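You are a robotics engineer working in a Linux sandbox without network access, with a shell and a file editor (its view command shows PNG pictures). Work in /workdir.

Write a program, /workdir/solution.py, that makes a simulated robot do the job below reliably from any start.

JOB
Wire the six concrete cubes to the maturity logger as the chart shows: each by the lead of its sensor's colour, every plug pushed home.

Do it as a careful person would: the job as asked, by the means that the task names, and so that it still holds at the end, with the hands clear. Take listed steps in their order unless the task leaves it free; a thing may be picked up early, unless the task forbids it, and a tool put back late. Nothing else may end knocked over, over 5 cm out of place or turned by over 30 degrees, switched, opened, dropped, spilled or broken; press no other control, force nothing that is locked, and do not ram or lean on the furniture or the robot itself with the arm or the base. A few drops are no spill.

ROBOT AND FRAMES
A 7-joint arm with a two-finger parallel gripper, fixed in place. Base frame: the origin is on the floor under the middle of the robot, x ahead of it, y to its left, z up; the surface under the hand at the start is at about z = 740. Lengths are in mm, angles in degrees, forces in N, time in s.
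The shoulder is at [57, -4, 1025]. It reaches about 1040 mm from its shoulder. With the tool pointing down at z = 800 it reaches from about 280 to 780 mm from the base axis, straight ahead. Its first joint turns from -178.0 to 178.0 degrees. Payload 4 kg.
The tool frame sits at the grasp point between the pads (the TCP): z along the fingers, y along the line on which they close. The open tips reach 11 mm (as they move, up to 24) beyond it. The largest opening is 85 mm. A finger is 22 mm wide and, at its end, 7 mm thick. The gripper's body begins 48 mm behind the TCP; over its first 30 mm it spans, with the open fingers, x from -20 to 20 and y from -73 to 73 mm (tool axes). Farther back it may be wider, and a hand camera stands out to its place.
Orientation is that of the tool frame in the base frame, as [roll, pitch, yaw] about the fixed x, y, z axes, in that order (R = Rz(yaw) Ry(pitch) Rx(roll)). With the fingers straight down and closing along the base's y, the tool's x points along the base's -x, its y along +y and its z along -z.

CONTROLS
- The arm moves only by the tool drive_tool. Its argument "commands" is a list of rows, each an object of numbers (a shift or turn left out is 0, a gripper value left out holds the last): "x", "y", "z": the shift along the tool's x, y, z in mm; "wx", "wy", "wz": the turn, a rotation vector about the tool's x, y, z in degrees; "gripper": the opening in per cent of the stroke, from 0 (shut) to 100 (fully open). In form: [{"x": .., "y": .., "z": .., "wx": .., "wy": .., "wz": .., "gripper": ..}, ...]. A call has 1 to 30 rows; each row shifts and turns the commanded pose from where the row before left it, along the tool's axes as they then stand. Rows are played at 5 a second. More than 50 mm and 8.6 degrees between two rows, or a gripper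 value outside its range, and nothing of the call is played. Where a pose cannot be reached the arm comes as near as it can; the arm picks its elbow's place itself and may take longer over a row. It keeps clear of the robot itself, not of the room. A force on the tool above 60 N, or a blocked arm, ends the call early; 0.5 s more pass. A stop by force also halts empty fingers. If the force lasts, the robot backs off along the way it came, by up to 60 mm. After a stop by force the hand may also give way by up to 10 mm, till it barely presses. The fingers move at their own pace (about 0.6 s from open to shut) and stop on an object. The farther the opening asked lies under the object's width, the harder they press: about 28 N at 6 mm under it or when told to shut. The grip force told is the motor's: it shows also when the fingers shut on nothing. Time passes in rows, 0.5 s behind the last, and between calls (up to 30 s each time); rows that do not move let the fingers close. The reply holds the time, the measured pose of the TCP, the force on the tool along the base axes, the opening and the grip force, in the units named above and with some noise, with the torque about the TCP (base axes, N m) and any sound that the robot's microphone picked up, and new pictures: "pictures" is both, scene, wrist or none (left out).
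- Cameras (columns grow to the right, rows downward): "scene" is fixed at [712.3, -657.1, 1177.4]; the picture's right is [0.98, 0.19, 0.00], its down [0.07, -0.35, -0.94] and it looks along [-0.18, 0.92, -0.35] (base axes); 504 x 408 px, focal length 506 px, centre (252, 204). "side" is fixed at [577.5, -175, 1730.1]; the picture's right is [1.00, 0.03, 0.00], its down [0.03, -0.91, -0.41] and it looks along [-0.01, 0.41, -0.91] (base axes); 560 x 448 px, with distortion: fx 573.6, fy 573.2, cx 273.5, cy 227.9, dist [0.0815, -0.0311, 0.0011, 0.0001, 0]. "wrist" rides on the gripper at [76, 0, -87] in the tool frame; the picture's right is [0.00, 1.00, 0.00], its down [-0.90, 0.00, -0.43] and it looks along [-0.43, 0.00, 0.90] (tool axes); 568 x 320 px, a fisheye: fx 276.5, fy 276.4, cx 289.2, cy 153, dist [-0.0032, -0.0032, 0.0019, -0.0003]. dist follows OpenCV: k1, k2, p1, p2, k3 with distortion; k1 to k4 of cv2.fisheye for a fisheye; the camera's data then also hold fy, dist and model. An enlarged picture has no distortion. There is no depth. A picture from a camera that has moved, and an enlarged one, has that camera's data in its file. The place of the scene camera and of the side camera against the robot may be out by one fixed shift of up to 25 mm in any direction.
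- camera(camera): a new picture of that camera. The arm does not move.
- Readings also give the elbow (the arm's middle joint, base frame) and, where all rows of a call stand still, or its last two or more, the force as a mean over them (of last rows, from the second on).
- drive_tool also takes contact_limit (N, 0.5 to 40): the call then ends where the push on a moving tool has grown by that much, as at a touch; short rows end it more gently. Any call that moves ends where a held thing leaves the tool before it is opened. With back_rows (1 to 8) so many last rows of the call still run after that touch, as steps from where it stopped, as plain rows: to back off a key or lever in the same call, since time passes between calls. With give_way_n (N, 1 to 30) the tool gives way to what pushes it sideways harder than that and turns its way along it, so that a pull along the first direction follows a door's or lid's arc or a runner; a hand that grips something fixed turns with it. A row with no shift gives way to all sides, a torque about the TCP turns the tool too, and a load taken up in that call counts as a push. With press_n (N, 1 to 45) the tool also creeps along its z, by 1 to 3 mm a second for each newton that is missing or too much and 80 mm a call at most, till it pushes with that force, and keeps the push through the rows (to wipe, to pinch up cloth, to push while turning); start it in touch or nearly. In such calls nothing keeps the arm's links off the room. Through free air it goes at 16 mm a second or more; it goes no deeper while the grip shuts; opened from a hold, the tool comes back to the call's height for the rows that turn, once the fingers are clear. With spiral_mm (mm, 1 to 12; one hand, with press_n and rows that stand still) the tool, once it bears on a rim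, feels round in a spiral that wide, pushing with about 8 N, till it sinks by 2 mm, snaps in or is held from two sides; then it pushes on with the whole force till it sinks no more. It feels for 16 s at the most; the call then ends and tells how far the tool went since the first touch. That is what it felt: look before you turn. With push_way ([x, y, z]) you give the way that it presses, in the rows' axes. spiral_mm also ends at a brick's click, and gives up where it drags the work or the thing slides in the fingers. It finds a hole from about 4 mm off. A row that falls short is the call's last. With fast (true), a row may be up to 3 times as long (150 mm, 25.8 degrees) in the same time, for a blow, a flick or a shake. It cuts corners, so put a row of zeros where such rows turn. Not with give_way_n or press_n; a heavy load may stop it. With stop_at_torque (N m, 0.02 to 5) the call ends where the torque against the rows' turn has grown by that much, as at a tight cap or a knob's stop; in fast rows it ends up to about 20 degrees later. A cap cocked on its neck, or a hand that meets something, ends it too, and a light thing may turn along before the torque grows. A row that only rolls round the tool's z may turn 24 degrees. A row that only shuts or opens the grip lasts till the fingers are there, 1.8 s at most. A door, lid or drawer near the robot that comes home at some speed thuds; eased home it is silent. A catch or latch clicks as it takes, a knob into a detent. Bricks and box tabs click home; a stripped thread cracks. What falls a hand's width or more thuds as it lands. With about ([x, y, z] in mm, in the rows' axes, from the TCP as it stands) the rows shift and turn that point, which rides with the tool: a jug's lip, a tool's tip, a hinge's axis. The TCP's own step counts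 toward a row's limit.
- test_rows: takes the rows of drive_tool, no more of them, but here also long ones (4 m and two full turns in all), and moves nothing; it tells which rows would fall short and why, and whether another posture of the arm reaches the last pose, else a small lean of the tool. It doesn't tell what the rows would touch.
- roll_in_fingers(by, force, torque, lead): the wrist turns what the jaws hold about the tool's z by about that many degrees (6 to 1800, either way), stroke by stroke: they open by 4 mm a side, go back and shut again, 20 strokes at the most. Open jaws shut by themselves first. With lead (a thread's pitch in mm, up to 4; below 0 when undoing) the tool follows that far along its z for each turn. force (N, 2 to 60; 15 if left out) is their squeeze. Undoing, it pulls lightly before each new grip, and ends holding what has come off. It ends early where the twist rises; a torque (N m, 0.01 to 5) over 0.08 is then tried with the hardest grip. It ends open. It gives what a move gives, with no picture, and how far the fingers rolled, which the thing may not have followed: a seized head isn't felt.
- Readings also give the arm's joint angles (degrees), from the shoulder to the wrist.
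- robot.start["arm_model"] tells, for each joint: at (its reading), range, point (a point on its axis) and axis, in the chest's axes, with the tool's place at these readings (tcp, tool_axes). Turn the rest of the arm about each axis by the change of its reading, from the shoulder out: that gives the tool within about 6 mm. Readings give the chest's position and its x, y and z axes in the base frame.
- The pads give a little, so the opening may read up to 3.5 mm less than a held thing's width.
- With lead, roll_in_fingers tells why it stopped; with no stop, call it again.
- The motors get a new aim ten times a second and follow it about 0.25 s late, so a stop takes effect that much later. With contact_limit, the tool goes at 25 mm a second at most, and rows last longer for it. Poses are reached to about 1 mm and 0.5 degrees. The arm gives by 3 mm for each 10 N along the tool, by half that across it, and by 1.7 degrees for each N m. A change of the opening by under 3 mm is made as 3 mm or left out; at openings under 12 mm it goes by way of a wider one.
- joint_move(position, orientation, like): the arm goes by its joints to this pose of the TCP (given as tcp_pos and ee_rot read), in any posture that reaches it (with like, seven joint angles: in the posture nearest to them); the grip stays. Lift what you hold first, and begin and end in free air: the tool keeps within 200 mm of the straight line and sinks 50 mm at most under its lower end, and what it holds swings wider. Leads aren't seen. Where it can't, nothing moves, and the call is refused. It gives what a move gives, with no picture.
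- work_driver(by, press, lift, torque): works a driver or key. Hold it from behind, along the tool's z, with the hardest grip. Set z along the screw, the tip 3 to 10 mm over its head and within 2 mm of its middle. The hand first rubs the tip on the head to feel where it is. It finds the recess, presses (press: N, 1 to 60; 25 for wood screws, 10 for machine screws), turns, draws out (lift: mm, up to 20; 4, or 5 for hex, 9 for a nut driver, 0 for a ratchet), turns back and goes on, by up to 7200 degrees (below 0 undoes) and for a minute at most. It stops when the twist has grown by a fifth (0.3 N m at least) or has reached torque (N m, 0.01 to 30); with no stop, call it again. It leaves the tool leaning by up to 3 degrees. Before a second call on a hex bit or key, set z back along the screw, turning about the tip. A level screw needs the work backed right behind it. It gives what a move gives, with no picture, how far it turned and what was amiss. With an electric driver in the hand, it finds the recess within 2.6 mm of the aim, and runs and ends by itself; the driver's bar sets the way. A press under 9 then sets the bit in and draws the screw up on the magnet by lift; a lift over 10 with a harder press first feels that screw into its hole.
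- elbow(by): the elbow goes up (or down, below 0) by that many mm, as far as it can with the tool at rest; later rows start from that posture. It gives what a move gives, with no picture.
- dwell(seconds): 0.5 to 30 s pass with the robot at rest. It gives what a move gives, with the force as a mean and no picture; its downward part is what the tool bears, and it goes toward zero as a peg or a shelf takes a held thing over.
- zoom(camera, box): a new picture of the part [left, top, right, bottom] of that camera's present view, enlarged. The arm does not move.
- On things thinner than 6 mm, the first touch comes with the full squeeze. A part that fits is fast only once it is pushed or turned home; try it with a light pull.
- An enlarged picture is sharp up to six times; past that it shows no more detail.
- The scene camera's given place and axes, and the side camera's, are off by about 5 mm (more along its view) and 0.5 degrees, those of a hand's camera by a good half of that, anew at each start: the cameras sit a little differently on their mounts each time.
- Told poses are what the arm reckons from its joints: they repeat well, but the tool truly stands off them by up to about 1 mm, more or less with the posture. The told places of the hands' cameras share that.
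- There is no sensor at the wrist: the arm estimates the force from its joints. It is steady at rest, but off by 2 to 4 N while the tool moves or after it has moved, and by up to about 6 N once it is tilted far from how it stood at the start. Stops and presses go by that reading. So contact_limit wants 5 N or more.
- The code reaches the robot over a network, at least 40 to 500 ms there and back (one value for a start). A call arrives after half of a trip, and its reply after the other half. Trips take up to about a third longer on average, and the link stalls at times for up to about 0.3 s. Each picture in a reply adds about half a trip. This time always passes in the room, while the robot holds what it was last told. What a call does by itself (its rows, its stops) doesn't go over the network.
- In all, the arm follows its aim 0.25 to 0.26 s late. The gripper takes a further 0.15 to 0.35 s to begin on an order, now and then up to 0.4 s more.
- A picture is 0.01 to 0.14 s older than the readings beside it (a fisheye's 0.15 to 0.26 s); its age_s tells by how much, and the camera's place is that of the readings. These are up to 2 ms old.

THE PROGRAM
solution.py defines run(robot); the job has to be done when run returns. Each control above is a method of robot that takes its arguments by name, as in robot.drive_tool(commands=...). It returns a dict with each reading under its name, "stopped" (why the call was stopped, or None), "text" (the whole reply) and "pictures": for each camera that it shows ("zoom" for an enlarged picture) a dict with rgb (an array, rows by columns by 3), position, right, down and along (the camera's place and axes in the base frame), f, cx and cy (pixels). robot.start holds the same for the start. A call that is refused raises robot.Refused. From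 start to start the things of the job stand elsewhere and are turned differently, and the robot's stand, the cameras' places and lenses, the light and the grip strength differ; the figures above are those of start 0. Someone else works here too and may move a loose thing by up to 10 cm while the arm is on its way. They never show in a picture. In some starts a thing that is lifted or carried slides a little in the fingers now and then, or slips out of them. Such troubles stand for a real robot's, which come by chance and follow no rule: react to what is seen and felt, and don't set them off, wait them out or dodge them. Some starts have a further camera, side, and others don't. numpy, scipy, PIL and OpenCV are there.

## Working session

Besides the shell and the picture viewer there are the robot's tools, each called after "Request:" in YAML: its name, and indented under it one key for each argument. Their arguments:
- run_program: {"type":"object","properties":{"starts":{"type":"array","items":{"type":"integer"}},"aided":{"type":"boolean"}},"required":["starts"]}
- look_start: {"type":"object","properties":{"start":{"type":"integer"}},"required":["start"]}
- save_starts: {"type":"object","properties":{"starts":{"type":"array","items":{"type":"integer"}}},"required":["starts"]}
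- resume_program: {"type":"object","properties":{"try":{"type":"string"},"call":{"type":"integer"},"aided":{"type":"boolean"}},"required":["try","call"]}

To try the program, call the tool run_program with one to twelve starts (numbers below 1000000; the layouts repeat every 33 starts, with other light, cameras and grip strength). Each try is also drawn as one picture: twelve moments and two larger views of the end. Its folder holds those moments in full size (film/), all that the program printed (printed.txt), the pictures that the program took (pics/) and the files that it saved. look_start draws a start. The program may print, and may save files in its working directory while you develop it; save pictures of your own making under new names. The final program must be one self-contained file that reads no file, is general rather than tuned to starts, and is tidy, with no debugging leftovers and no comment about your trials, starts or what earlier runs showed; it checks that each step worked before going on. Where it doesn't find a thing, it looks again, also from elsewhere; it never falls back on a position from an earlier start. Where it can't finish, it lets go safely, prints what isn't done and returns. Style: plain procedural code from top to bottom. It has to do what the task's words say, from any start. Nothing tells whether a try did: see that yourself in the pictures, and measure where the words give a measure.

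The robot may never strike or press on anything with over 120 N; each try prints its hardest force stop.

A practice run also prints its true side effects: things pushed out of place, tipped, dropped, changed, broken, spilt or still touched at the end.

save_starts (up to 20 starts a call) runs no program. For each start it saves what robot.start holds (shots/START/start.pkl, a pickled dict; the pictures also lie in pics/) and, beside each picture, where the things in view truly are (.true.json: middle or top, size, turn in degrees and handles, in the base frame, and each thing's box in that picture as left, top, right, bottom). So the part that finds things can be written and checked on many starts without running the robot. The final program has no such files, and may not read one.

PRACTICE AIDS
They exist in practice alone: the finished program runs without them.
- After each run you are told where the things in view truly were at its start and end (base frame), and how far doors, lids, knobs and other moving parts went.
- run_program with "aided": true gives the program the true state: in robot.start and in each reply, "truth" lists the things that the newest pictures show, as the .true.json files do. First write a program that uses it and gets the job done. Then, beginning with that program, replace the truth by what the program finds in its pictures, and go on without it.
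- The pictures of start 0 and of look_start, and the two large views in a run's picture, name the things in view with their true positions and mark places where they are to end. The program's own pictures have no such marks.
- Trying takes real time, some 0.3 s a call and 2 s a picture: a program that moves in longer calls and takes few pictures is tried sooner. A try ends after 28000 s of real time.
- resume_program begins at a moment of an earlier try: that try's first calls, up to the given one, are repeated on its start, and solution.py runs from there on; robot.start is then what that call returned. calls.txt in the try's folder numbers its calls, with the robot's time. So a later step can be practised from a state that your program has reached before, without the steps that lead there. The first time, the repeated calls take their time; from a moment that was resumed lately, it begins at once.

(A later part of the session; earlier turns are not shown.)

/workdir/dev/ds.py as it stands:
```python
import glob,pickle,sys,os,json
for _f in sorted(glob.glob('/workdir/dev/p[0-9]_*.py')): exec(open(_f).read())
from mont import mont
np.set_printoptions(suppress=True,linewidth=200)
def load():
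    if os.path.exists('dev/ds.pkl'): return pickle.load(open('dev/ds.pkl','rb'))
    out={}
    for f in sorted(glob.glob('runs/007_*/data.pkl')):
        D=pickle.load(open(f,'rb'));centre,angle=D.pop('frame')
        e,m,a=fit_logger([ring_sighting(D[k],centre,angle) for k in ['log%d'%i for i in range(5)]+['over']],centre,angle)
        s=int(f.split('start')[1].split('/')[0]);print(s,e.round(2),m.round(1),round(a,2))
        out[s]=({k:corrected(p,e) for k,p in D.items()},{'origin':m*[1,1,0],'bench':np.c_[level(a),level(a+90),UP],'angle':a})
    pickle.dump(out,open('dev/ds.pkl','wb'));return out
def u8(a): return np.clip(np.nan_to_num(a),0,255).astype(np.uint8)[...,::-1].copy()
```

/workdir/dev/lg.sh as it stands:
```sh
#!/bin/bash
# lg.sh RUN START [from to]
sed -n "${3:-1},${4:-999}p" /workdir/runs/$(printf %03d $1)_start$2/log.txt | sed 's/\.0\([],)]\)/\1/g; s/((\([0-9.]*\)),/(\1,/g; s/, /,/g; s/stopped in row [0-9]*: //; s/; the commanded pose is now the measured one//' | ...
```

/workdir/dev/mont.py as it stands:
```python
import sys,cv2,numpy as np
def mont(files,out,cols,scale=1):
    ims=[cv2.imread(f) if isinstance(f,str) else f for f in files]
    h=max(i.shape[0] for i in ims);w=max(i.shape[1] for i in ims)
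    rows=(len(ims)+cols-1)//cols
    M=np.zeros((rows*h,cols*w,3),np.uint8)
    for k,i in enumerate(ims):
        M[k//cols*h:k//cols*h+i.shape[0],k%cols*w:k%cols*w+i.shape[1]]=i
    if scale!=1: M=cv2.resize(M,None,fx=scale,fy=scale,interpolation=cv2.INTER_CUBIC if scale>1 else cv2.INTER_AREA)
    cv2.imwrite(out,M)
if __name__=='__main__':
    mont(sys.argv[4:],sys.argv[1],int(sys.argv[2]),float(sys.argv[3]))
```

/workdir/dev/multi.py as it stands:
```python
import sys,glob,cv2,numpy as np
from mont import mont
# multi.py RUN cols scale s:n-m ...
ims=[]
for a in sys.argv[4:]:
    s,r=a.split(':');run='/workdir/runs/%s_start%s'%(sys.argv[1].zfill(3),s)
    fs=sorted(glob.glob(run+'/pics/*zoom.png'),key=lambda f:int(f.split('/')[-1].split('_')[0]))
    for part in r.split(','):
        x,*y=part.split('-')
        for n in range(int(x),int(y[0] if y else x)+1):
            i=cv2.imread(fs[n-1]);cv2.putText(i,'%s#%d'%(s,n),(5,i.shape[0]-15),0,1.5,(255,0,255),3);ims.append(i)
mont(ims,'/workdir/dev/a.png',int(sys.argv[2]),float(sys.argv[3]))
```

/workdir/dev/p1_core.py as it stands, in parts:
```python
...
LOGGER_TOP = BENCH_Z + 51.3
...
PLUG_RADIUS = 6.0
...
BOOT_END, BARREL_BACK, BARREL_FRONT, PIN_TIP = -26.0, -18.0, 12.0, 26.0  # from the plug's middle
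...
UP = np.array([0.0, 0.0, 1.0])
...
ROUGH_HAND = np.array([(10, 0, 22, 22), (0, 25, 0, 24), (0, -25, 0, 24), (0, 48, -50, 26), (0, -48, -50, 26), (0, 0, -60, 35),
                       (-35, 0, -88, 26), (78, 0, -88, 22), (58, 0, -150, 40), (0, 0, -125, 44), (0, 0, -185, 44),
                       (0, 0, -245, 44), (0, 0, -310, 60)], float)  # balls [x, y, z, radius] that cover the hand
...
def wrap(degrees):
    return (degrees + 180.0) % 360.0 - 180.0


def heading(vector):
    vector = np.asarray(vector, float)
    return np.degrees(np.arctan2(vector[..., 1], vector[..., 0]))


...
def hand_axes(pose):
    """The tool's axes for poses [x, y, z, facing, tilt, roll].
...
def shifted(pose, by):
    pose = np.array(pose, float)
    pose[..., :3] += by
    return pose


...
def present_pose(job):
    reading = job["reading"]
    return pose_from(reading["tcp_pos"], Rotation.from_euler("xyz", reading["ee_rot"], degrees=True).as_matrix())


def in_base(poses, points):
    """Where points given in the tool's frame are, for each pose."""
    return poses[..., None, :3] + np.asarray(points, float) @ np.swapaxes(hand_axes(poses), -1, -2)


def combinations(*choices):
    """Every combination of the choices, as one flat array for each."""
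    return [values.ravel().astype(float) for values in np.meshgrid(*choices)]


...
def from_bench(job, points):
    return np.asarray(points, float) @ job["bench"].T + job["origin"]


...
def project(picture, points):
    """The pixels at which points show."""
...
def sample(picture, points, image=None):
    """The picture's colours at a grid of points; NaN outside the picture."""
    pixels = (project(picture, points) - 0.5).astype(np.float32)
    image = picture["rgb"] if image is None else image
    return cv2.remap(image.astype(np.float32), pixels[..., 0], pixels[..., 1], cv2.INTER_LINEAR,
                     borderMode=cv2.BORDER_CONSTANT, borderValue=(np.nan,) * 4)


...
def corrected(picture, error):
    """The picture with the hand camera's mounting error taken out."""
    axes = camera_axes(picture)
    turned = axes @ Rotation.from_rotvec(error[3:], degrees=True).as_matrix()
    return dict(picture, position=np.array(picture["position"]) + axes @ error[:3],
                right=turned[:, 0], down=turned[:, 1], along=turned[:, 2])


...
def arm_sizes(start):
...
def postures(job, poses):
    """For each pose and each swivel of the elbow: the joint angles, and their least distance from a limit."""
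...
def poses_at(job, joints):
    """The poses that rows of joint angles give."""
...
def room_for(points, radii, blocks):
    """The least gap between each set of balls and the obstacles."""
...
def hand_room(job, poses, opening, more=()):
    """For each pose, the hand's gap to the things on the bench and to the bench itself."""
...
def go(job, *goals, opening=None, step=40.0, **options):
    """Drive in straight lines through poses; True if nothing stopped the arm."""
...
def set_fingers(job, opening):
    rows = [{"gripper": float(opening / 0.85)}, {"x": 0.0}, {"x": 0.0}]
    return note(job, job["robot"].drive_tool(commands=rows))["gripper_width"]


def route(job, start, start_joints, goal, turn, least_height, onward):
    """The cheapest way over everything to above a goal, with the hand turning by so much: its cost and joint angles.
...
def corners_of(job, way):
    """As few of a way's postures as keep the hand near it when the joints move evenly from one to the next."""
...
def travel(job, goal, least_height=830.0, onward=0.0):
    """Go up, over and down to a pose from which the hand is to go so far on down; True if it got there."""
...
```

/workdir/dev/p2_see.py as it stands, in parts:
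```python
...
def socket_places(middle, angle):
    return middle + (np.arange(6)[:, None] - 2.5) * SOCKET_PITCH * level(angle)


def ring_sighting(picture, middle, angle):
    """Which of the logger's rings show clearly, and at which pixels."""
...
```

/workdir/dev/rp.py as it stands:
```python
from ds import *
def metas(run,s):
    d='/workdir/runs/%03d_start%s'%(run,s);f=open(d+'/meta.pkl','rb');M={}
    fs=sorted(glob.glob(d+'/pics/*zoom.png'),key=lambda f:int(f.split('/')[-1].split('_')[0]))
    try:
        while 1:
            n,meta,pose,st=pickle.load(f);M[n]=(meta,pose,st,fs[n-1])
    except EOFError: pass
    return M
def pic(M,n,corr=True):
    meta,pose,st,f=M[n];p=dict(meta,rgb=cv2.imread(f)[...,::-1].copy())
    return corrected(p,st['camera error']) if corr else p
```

View /workdir/dev/a.png

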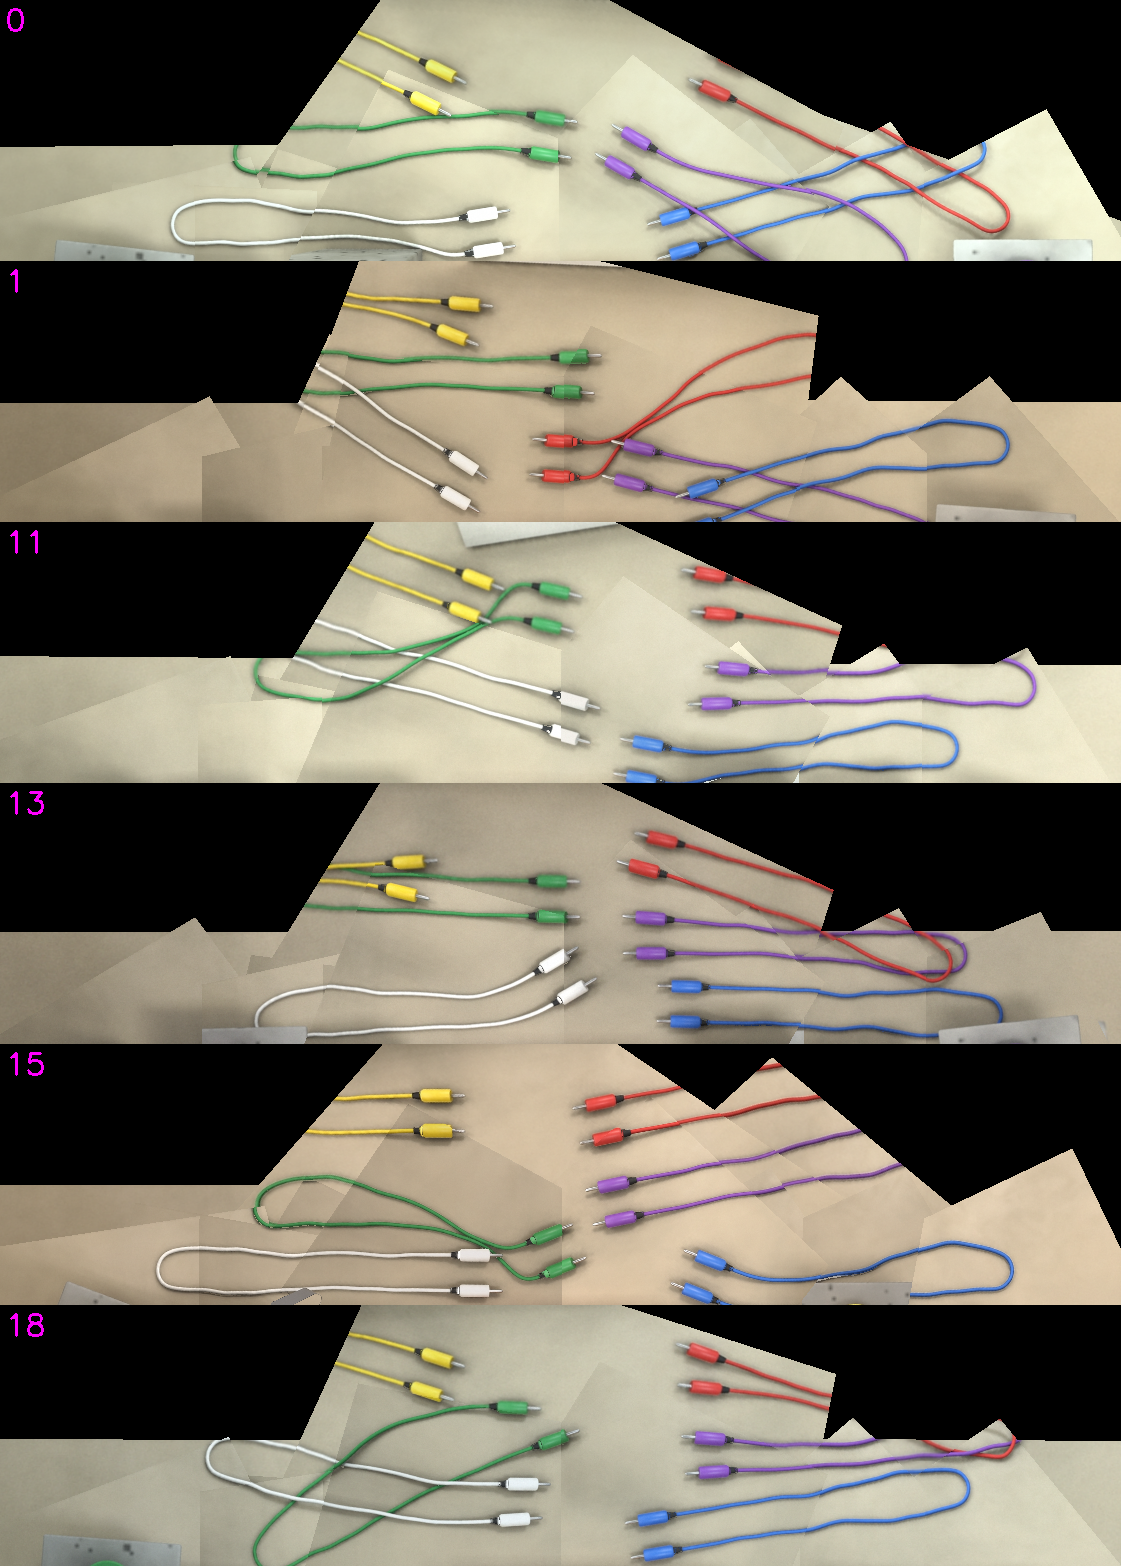

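```bash
cd /workdir; python3 dev/multi.py 11 4 0.55 13:90,92,94,95,97,102,103,104
```

```text
(no output)
```

View /workdir/dev/a.png

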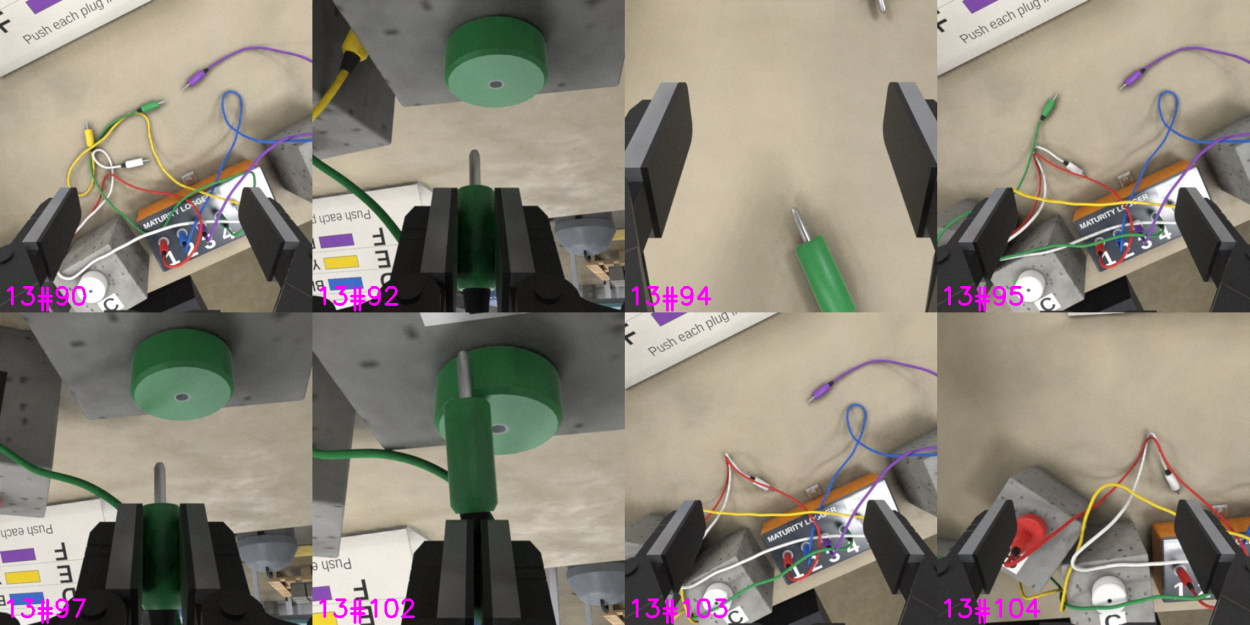

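```bash
cd /workdir; dev/lg.sh 11 13 | awk '$1>=1780 && $1<=1880' | grep -v poke; cat > dev/x3.py <<'E'

def log(job, *items): pass
def keep(job, picture): pass

def run(robot):
    job = {"robot": robot, "reading": robot.start, "arm": arm_sizes(robot.start), "camera error": np.zeros(6), "flipped": False, "clicks": 0,
           "obstacles": {}, "walls": [], "cables": []}
    p = np.array([275., 88, 900, 0, 0, 0])
    travel(job, p, 900)
    set_fingers(job, 0)
    go(job, shifted(p, [-5, 0, -60]))
    for k in range(1, 9):
        go(job, shifted(p, [-5 + 14 * k, 0, -60]), step=5)
        print(present_pose(job)[:3], job['reading']['wrist_force'], job['reading']['stopped'])
    go(job, shifted(p, [60, 0, -60]), shifted(p, [60, 0, 60]))
E
cat dev/p1_core.py dev/x3.py > solution.py
```

```text
1786 #97  hole facing -115.00 0.28 [-3.5,-7.1] width 11.50
1826 #99  push 2.90 click 0 sunk 1.36 [1,-1,5]
1828 #99  PRESS click 0 sunk 3.76 [4,5,44]
1828 #99  BOOT 2.90
1834 #100  BOOT 12.00
1840 #101  BOOT 1.70
1844 #102   way 58.10 n 5 turn 18.67 top 1050.00 q [-100,43,-112,125,-111,-65,-40]
1856 #102   way 92.72 n 5 turn 158.42 top 1050.00 q [-75,13,-60,106,18,50,-18]
1876 #103   way 1.41 n 1 turn 21.81 top 1020.10 q [-56,14,-61,117,22,40,-22]
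```

Request:
run_program:
  starts: [13]

```text
start 13: the program ran to its end; ended at 25 s after 14 calls; force stops 0; side effects: none; picture: runs/014_start13/film.png
truly, at the start (base frame, mm): green probe lead middle [554.0, -39.0, 743.0]; green probe plug middle [526.0, -214.0, 746.0], turned 179.0 degrees; green probe plug middle [561.0, -215.0, 746.0], turned 179.0 degrees; red probe lead middle [532.0, -476.0, 744.0]; red probe plug middle [574.0, -301.0, 746.0], turned 165.0 degrees; red probe plug middle [603.0, -319.0, 746.0], turned 167.0 degrees; white probe lead middle [432.0, -57.0, 742.0]; white probe plug middle [452.0, -234.0, 746.0], turned -149.0 degrees; white probe plug middle [482.0, -216.0, 746.0], turned 31.0 degrees; blue probe lead middle [433.0, -518.0, 742.0]; blue probe plug middle [421.0, -342.0, 746.0], turned 178.0 degrees; blue probe plug middle [456.0, -343.0, 746.0], turned 178.0 degrees; yellow probe lead middle [564.0, 106.0, 743.0]; yellow probe plug middle [549.0, -65.0, 746.0], turned -13.0 degrees; yellow probe plug middle [580.0, -73.0, 746.0], turned -162.0 degrees; purple probe lead middle [498.0, -483.0, 742.0]
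truly, at the end (base frame, mm): green probe lead middle [554.0, -39.0, 743.0]; green probe plug middle [526.0, -214.0, 746.0], turned 179.0 degrees; green probe plug middle [561.0, -215.0, 746.0], turned 179.0 degrees; red probe lead middle [532.0, -476.0, 744.0]; red probe plug middle [574.0, -301.0, 746.0], turned 165.0 degrees; red probe plug middle [603.0, -319.0, 746.0], turned 167.0 degrees; white probe lead middle [475.0, -61.0, 742.0]; white probe plug middle [452.0, -233.0, 746.0], turned 22.0 degrees; white probe plug middle [482.0, -216.0, 746.0], turned 31.0 degrees; blue probe lead middle [433.0, -518.0, 742.0]; blue probe plug middle [421.0, -342.0, 746.0], turned 178.0 degrees; blue probe plug middle [456.0, -343.0, 746.0], turned 178.0 degrees; yellow probe lead middle [564.0, 106.0, 743.0]; yellow probe plug middle [549.0, -65.0, 746.0], turned -13.0 degrees; yellow probe plug middle [580.0, -73.0, 746.0], turned -162.0 degrees; purple probe lead middle [498.0, -483.0, 742.0]
[280.4  87.1 839.7] [-3.1, -0.1, 1.8] None
[296.8  87.8 839.8] [-6.0, -1.6, 1.3] None
[312.4  87.7 840. ] [-4.6, -1.0, 0.9] None
[325.5  88.2 840.4] [-6.5, -0.9, 1.3] None
[341.1  88.1 840.4] [-3.4, 0.0, -0.7] None
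[352.4  87.8 840.2] [-5.9, 0.1, 1.9] None
[369.7  88.7 840. ] [-5.0, 0.6, 0.0] None
[380.9  87.7 840.1] [-5.7, -0.8, 0.3] None
```

```bash
cd /workdir; python3 - <<'E'
import cv2,glob,sys
sys.path.insert(0,'dev')
from mont import mont
fs=sorted(glob.glob('runs/014_start13/film/*.png'))
mont([cv2.imread(fs[i]) for i in (3,7,11)],'dev/a.png',3,0.65)
E
```

```text
(no output)
```

View /workdir/dev/a.png

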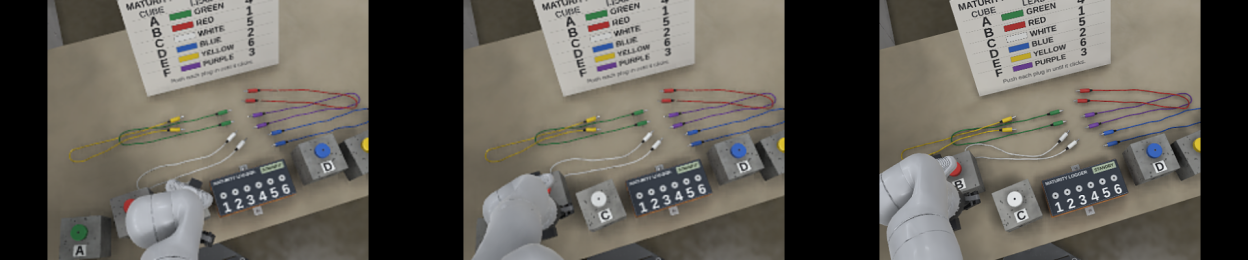

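```bash
cd /workdir; dev/lg.sh 11 13 | awk '$1>=1760 && $1<=1790' | grep way; cat > dev/t11.py <<'E'
from rp import *
np.set_printoptions(precision=0,suppress=True,linewidth=150)
M=metas(11,13)
meta,pose,job,f=M[102]
print(pose,job['flipped'])
start=shifted(pose,-45*hand_axes(pose)[:,2])
Q,sp=postures(job,start)
print(np.c_[Q[0],sp[0]])
swing = heading(from_bench(job, [0, 100, 0]) - job["arm"]["shoulder"])
spin = np.clip(wrap(start[3] - swing), -150, 150)
goal=poses_at(job, np.array([[swing, 0, 0, 125, 0, 25, np.copysign(max(abs(spin), 60), spin)]]))[0]
print(goal)
for k in range(9):
    if sp[0,k]<0: continue
    c,way=route(job,start,Q[0,k],goal,wrap(goal[3]-start[3]),830,0)
    cs=np.array([way[0],*corners_of(job,way)])
    d=np.vstack([np.linspace(a,b,20) for a,b in zip(cs,cs[1:])])
    P=poses_at(job,d)
    print(k,round(c,1),len(cs),way[-1],room_for(in_base(P,ROUGH_HAND[:,:3]),ROUGH_HAND[:,3],[job['obstacles']['red','cube']]).min(),hand_room(job,P,20).min())
E
python3 dev/t11.py
```

```text
1765 #96   way 58.16 n 8 turn -148.71 top 1090.00 q [11,11,-79,109,-134,-90,-123]
[308. 230. 915. 157. -39.  -0.] True
[[ 137.   51.   92.  124.  162.  -46.  -63.   10.]
 [ 136.   40.   81.  124. -180.  -43.  -83.   -5.]
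 [ 131.   29.   66.  124. -162.  -46. -104.   13.]
 [ 115.   20.   42.  124. -147.  -52. -121.   21.]
 [  83.   16.    0.  124. -136.  -61. -135.   21.]
 [  50.   20.  -42.  124. -128.  -72. -146.   21.]
 [  34.   29.  -66.  124. -123.  -84. -154.   21.]
 [  29.   40.  -81.  124. -120.  -97. -162.   13.]
 [  28.   51.  -92.  124. -118. -109. -169.    6.]]
[ 413. -212.  997.  176.  -27.   14.]
0 59.0 6 [ 54.  11.  95. 125. 149. -29.  61.] 77.12015565039061 3.474502822425137
2 61.8 9 [  59.  -21.   68.  118. -139.  -47.  -11.] 76.48539220855119 3.4745028224252508
3 59.8 9 [  59.  -21.   68.  118. -139.  -47.  -11.] 76.48539220855119 3.4745028224253076
4 55.2 7 [  59.  -21.   68.  118. -139.  -47.  -11.] 103.87161461538285 3.474502822425279
5 60.1 6 [-100.   43. -112.  125. -111.  -65.  -40.] 92.25724219023068 3.4745028224253645
6 57.0 6 [-100.   43. -112.  125. -111.  -65.  -40.] 92.25724219023068 3.4745028224253645
7 55.6 6 [-100.   43. -112.  125. -111.  -65.  -40.] 92.25724219023068 3.4745028224252508
8 56.7 7 [-100.   43. -112.  125. -111.  -65.  -40.] 92.25724219023068 3.474502822425194
```

```bash
cd /workdir; grep -h "REFUSED\|STOPPED\| OFF" runs/011_*/log.txt | sed 's/\.0\([],)]\)/\1/g; s/, /,/g; s/it found no way there; nothing moved//' | cut -c1-200; grep -h " way " runs/011_*/log.txt | sed 's/.* q //' | tr -d '[],' | awk '$2<-8' | sort -k2 -n | head -12; cat > dev/t13.py <<'E'
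from rp import *
np.set_printoptions(precision=2,suppress=True,linewidth=150)
def fit2(sightings, middle, angle):
    def misfit(unknown):
        places = socket_places(unknown[6:9], unknown[9])
        errors = [unknown[:3] / [3, 3, 5], unknown[3:6] / 0.25, [(unknown[8] - LOGGER_TOP) / 0.1]]
        for picture, clear, pixels in sightings:
            if clear:
                off = (project(corrected(picture, unknown[:6]), places[clear]) - pixels) * np.linalg.norm(middle - picture["position"]) / picture["f"]
                errors += [off.mean(0) / 0.6, 2 * np.arcsinh((off - off.mean(0)).ravel() / 0.15 / 2) ]
        return np.concatenate(errors)
    fit = least_squares(misfit, np.r_[np.zeros(6), middle, angle])
    return fit.x[:6], fit.x[6:9], fit.x[9]
for s in (0,2,6,13,15):
    M=metas(11,s);j=M[8][2]
    mid=j['origin']+UP*LOGGER_TOP
    S=[ring_sighting(pic(M,n,False),mid,j['angle']) for n in range(2,8)]
    e,m,a=fit2(S,mid,j['angle'])
    print(s,j['camera error'],mid,round(j['angle'],2));print('  ',e,m,round(a,2))
E
python3 dev/t13.py
```

```text
776 #41   REFUSED  [410.2,92.4,997.5,168.1,-26.3,-14.7] [-68,-22,-60.8,131.3,-48.5,39.7,-158]
1717 #96   REFUSED  [410.6,92.5,996.7,168.2,-26.2,-14.6] [-68.6,-22,-61.3,131.2,-48.5,39.7,-157.9]
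60 #7   REFUSED  [274.6,78,1069.1,2.1,18,-0] [-35.8,-33.6,-29.3,122.4,-20.1,70.3,14.2]
2049 #118   REFUSED  [296.2,-268.6,1043.9,-55.1,37.9,0] [-41.5,-15.2,0,132.2,18.4,27,-27.2]
1840 #106   REFUSED  [313.2,-50.8,1037.9,-0.8,29.4,2] [-29.9,-25.7,0,133.6,-20.7,48.5,39.1]
1840 #106   REFUSED  [305.1,-16.1,1044.1,-26.2,38,0] [-21.6,-36,-25.5,138,5.1,41.6,-32.9]
59 #7   REFUSED  [339.1,42.8,1052,6.8,18,0] [-52.2,-24.2,-37.8,121.3,-23.9,62.7,29.7]
59 #7   REFUSED  [337.8,80.9,1069.1,-0.4,18,0] [-57.3,-30.6,-44.9,117.3,-27,68.6,19.3]
1685 #127   REFUSED  [307.3,-154.6,1044.1,-32,38,0] [-32,-27.3,0,137.9,0,31.4,0]
185 #16   REFUSED  [448.9,137.1,997.2,75.7,16.1,-25.7] [104.3,11,95.1,125,-31.2,29.1,91.4]
275 #20   REFUSED  [448.6,136.6,1050,172.9,-26.5,-14.4] [-70.5,-20.9,-67.9,117.8,-40.4,46.9,-169.2]
2125 #124   REFUSED  [448.8,137.3,1050,126.6,-8.5,-29.1] [-70.2,-20.9,-67.6,118.1,139.1,-46.5,-33.9]
-22.0 -36.0 -25.0 138.0 5.0 42.0 -33.0
-36.0 -34.0 -29.0 122.0 -20.0 70.0 14.0
16.0 -32.0 -43.0 133.0 17.0 59.0 -78.0
-57.0 -31.0 -45.0 117.0 -27.0 69.0 19.0
43.0 -29.0 -11.0 138.0 33.0 52.0 -72.0
-32.0 -27.0 0.0 138.0 0.0 31.0 0.0
13.0 -26.0 0.0 138.0 41.0 58.0 -84.0
29.0 -26.0 -13.0 137.0 -24.0 33.0 28.0
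48.0 -26.0 0.0 138.0 -0.0 31.0 0.0
-20.0 -19.0 -25.0 133.0 -30.0 29.0 32.0
-20.0 -15.0 0.0 118.0 -7.0 61.0 22.0
11.0 -12.0 0.0 130.0 0.0 24.0 -0.0
0 [-3.95  1.54 -1.2   0.1   0.19  0.18] [522.43  70.94 791.3 ] 314.49
   [-3.45  1.09 -1.32 -0.01  0.11 -0.16] [522.25  70.86 791.29] 314.83
2 [-0.87  1.45  2.98  0.24 -0.17  0.43] [ 371.22 -219.31  791.3 ] 269.63
   [-0.72  1.29  2.76  0.18 -0.13 -0.  ] [ 371.2  -219.42  791.28] 270.08
6 [-1.01 -1.34  6.08 -0.26  0.15  0.31] [488.39 106.05 791.3 ] 314.52
   [-0.58 -0.89  6.04 -0.16  0.08 -0.02] [488.28 106.08 791.3 ] 314.85
13 [-0.62 -1.66  5.96 -1.06  0.22 -2.08] [ 320.81 -220.53  791.3 ] 272.07
   [-0.8   1.19  5.11 -0.4  -0.01 -0.  ] [ 321.15 -220.6   791.27] 269.97
15 [ 1.56 -1.27  0.91 -0.32  0.05  0.8 ] [ 370.63 -369.6   791.3 ] 269.15
   [ 1.85 -0.97  0.96 -0.24  0.07 -0.03] [ 370.86 -369.52  791.3 ] 269.99
```

```bash
cd /workdir; python3 dev/multi.py 11 4 0.55 2:101,102,104,105 6:111,112,114,115
```

```text
(no output)
```

View /workdir/dev/a.png

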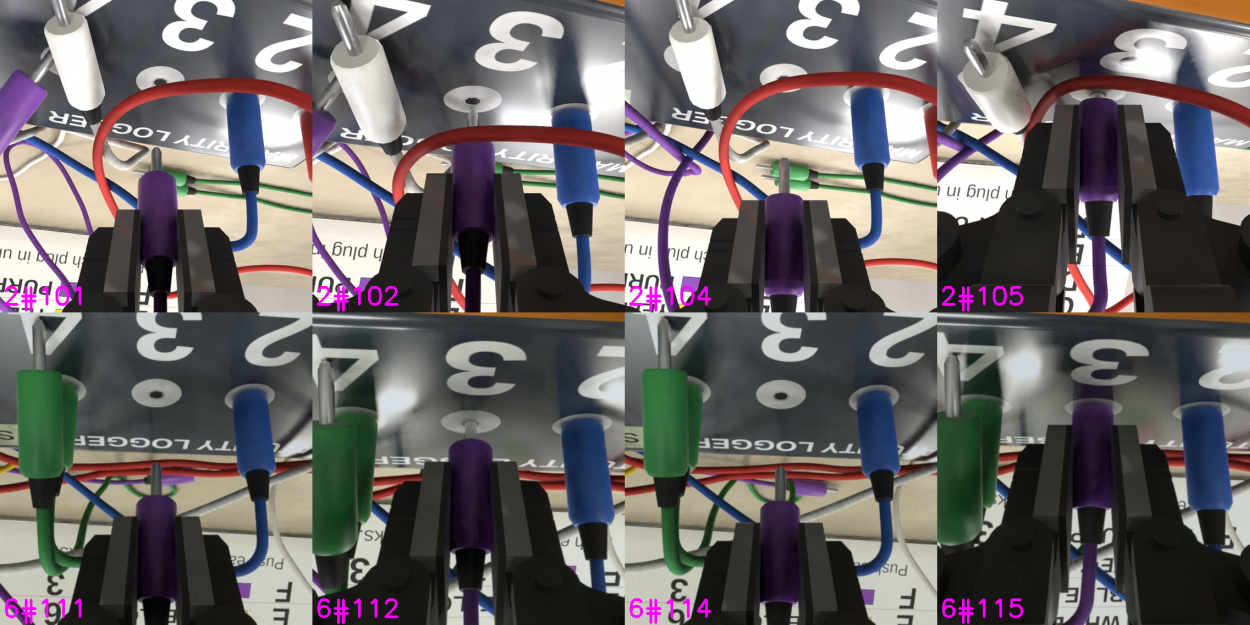

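```bash
cd /workdir; cat > dev/t14.py <<'E'
from rp import *
import re
def slide_in(picture, pose, held):
    axes = hand_axes(pose)
    middle, pin = in_base(pose, [held["middle"]])[0], axes @ held["pin"]
    along, across = np.arange(-11, 11.1, 0.2), np.arange(-4.5, 4.6, 0.5)
    skin = across[:, None] * axes[:, 1] + np.sqrt(PLUG_RADIUS ** 2 - across[:, None] ** 2) * np.cross(axes[:, 1], pin)
    colours = np.nan_to_num(sample(picture, middle + skin + (BARREL_FRONT + along[:, None, None]) * pin))
    edges = np.linalg.norm(np.gradient(cv2.GaussianBlur(np.log(colours + 20), (0, 0), sigmaX=0.7, sigmaY=2), axis=0), axis=2)
    strength = np.sqrt(edges).mean(1)
    return along[strength.argmax()], strength.max(), colours
ims=[]
for s in (0,2,6,13,15):
    M=metas(11,s);L=open('runs/011_start%d/log.txt'%s).read().split('\n');out=''
    for i,l in enumerate(L):
        w=l.split()
        if len(w)>2 and w[2]=='hole':
            n=int(w[1][1:]);held=M[n+1][2]['held'];ds=[]
            for m in L[i+1:]:
                if m.split()[2]!='poke':break
                ds.append(float(m.split()[6]))
            sl,st,c=slide_in(pic(M,n),M[n][1],held)
            im=cv2.resize(u8(c),None,fx=2,fy=1.5);y=int((sl+11)*5*1.5);im[y,:6]=(255,0,255);ims.append(im)
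            out+=' %s%d:%.1f(%.2f)d%.1f'%(held['colour'][0],n,sl,st,min(ds))
    print(s,out)
mont(ims,'dev/a.png',29,1.0)
E
python3 dev/t14.py
```

```text
0  w34:1.0(0.30)d8.4 w39:0.2(0.27)d10.1 r45:3.4(0.45)d9.0 r49:1.4(0.50)d9.0 y54:3.6(0.47)d6.9 y60:1.2(0.39)d7.7 g69:0.4(0.49)d7.9 g91:-0.2(0.46)d1.4 p99:0.6(0.44)d4.7 p105:1.2(0.46)d0.5
2  w13:-0.2(0.30)d8.5 w22:-0.2(0.31)d-4.8 b45:-0.2(0.50)d8.8 b51:-0.6(0.53)d7.8 y73:1.2(0.45)d6.3 y84:0.6(0.43)d7.3 r89:-0.8(0.25)d12.3 r94:-0.6(0.51)d0.9 p101:7.2(0.33)d-5.2 p104:-1.0(0.52)d12.1 g112:0.2(0.54)d6.3 g124:-0.0(0.54)d8.3
6  w13:10.4(0.30)d9.9 w18:-0.4(0.23)d9.3 b24:0.4(0.42)d8.4 b30:0.8(0.46)d7.4 r44:0.6(0.47)d7.7 r51:1.4(0.44)d-12.3 y63:-1.4(0.31)d0.8 y77:-0.6(0.42)d2.5 g96:0.8(0.45)d8.4 g103:-2.0(0.43)d6.8 p111:4.6(0.38)d-2.7 p114:2.4(0.37)d11.8 p126:0.2(0.38)d2.0
13  w14:-0.8(0.23)d2.1 w20:9.4(0.24)d-0.3 b30:0.6(0.38)d13.0 b40:0.8(0.38)d1.3 r46:2.0(0.43)d0.8 r52:-0.6(0.39)d2.5 y61:2.0(0.34)d1.9 g75:1.0(0.38)d1.1 p86:-1.4(0.39)d5.4 g92:1.2(0.42)d0.1 g97:-0.6(0.47)d2.6 p112:3.0(0.30)d7.0
15  b14:-1.2(0.49)d10.6 b20:0.8(0.48)d10.7 w25:-0.2(0.30)d9.9 w31:-0.4(0.21)d9.9 y36:0.6(0.46)d8.2 y52:-0.2(0.48)d8.1 r67:1.6(0.46)d8.1 r73:0.6(0.46)d9.6 g85:1.0(0.51)d12.7 p90:0.2(0.49)d10.0 g95:-0.2(0.47)d0.6 p102:-0.8(0.36)d3.0
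```

View /workdir/dev/a.png

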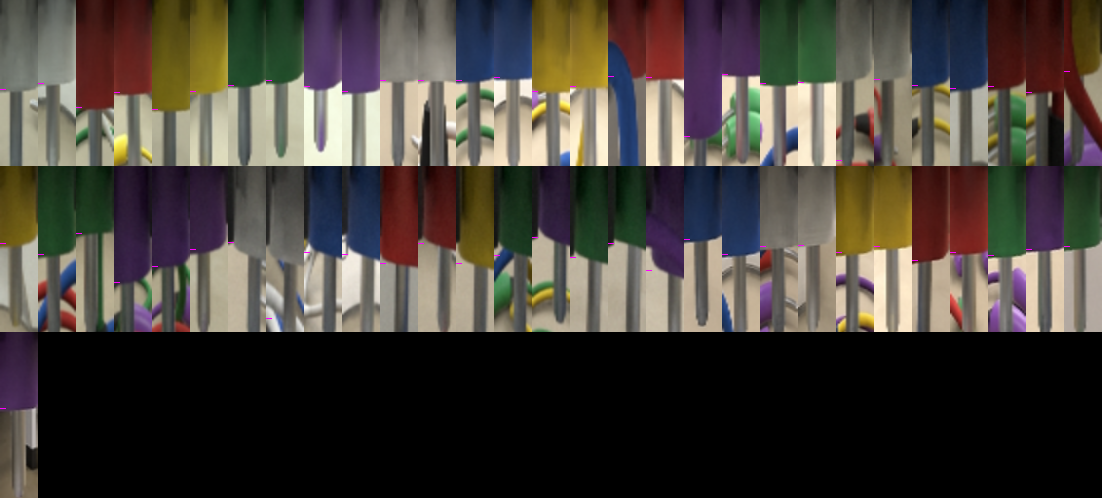

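```bash
cd /workdir; cat > dev/t14.py <<'E'
from rp import *
BOOT_RADIUS=3.8
def as_seen(picture, pose, held):
    slide, pivot = combinations(np.arange(-10, 10.1, 0.2), np.arange(-24, 24.1, 1))
    pins = Rotation.from_euler("y", pivot[:, None], degrees=True).apply(held["pin"])
    middles = held["middle"] - 9 * held["pin"] + (9 + slide[:, None]) * pins
    colours = cv2.GaussianBlur(np.log(picture["rgb"] + np.float32(20)), (0, 0), 1.2)
    edges = np.sqrt(np.linalg.norm(np.gradient(colours, axis=0), axis=2))

    def edge_at(along, radius):
        around = np.radians(np.arange(-50, 51, 10))[:, None]
        rim = (middles + along * pins)[:, None] + radius * (np.sin(around) * [0, 1, 0] + np.cos(around) * np.cross([0, 1, 0], pins)[:, None])
        return np.nan_to_num(sample(picture, in_base(pose, rim.reshape(-1, 3)).reshape(rim.shape), edges)).mean(1)

    f, b = edge_at(BARREL_FRONT, PLUG_RADIUS), edge_at(BARREL_BACK, BOOT_RADIUS)
    score = f + b - edge_at(BARREL_FRONT - 2, PLUG_RADIUS) / 2 - edge_at(BARREL_BACK + 3, PLUG_RADIUS) / 2 - 0.004 * np.abs(slide) - 0.002 * np.abs(pivot)
    k = score.argmax()
    return slide[k], pivot[k], f[k], b[k], middles[k], pins[k]
ims=[]
for s in (0,2,6,13,15):
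    M=metas(11,s);L=open('runs/011_start%d/log.txt'%s).read().split('\n');out=''
    for i,l in enumerate(L):
        w=l.split()
        if len(w)>2 and w[2]=='hole':
            n=int(w[1][1:]);held=M[n+1][2]['held'];ds=[]
            for m in L[i+1:]:
                if m.split()[2]!='poke':break
                ds.append(float(m.split()[6]))
            p=pic(M,n);pose=M[n][1]
            sl,pv,f,b,mid,pin=as_seen(p,pose,held)
            im=p['rgb'][...,::-1].copy()
            nn=np.cross([0,1,0],pin)
            for q in project(p,in_base(pose,[mid+12*pin+6*nn,mid-18*pin+3.8*nn,mid+26*pin])): cv2.circle(im,tuple(q.astype(int)),3,(255,0,255),-1)
            c=int(q[0]);ims.append(cv2.resize(im[200:,max(c-45,0):c+45],(60,245)))
            out+=' %s%d:%.1f/%d(%.2f %.2f)'%(held['colour'][0],n,sl,pv,f,b)
    print(s,out)
mont(ims,'dev/a.png',20,1.0)
E
python3 dev/t14.py
```

```text
0  w34:1.6/-5(0.32 0.82) w39:0.6/-5(0.30 0.76) r45:4.2/-6(0.51 0.58) r49:1.8/-5(0.56 0.51) y54:4.2/-6(0.53 0.72) y60:2.0/-8(0.43 0.74) g69:1.2/-8(0.56 0.62) g91:0.8/-10(0.49 0.53) p99:2.6/-16(0.55 0.52) p105:1.8/-6(0.54 0.60)
2  w13:0.4/-8(0.37 0.79) w22:-0.2/-1(0.38 0.77) b45:0.4/-7(0.55 0.55) b51:-0.0/-6(0.61 0.60) y73:1.8/-8(0.50 0.72) y84:1.0/-6(0.48 0.69) r89:-0.2/-7(0.28 0.61) r94:-0.2/-5(0.60 0.63) p101:10.0/-13(0.37 0.33) p104:-0.4/-7(0.61 0.61) g112:1.0/-8(0.66 0.64) g124:0.6/-7(0.61 0.64)
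6  w13:-0.0/-6(0.23 0.70) w18:-0.0/-6(0.23 0.70) b24:0.8/-5(0.44 0.48) b30:1.4/-6(0.44 0.50) r44:1.0/-7(0.46 0.47) r51:1.2/8(0.51 0.00) y63:-0.6/-11(0.34 0.37) y77:-0.0/-9(0.41 0.60) g96:1.4/-7(0.45 0.51) g103:-2.0/0(0.45 0.00) p111:5.0/-4(0.40 0.45) p114:2.8/-6(0.36 0.49) p126:1.0/-8(0.33 0.53)
13  w14:0.6/-13(0.22 0.40) w20:2.2/-2(0.22 0.54) b30:1.2/-4(0.36 0.43) b40:1.4/-5(0.31 0.40) r46:2.6/-8(0.40 0.44) r52:-0.2/-10(0.35 0.48) y61:2.4/-2(0.28 0.56) g75:1.0/-4(0.36 0.45) p86:-0.6/-9(0.33 0.39) g92:1.6/-7(0.39 0.42) g97:0.4/22(0.53 0.43) p112:3.6/-9(0.25 0.42)
15  b14:-0.6/-8(0.50 0.56) b20:1.4/-7(0.52 0.50) w25:0.4/-7(0.35 0.75) w31:-0.0/-8(0.23 0.80) y36:1.2/-9(0.45 0.74) y52:0.4/-8(0.53 0.71) r67:2.2/-6(0.41 0.65) r73:1.2/-7(0.53 0.49) g85:1.6/-7(0.58 0.59) p90:0.8/-7(0.54 0.55) g95:0.4/-9(0.45 0.55) p102:-0.2/-7(0.39 0.62)
```

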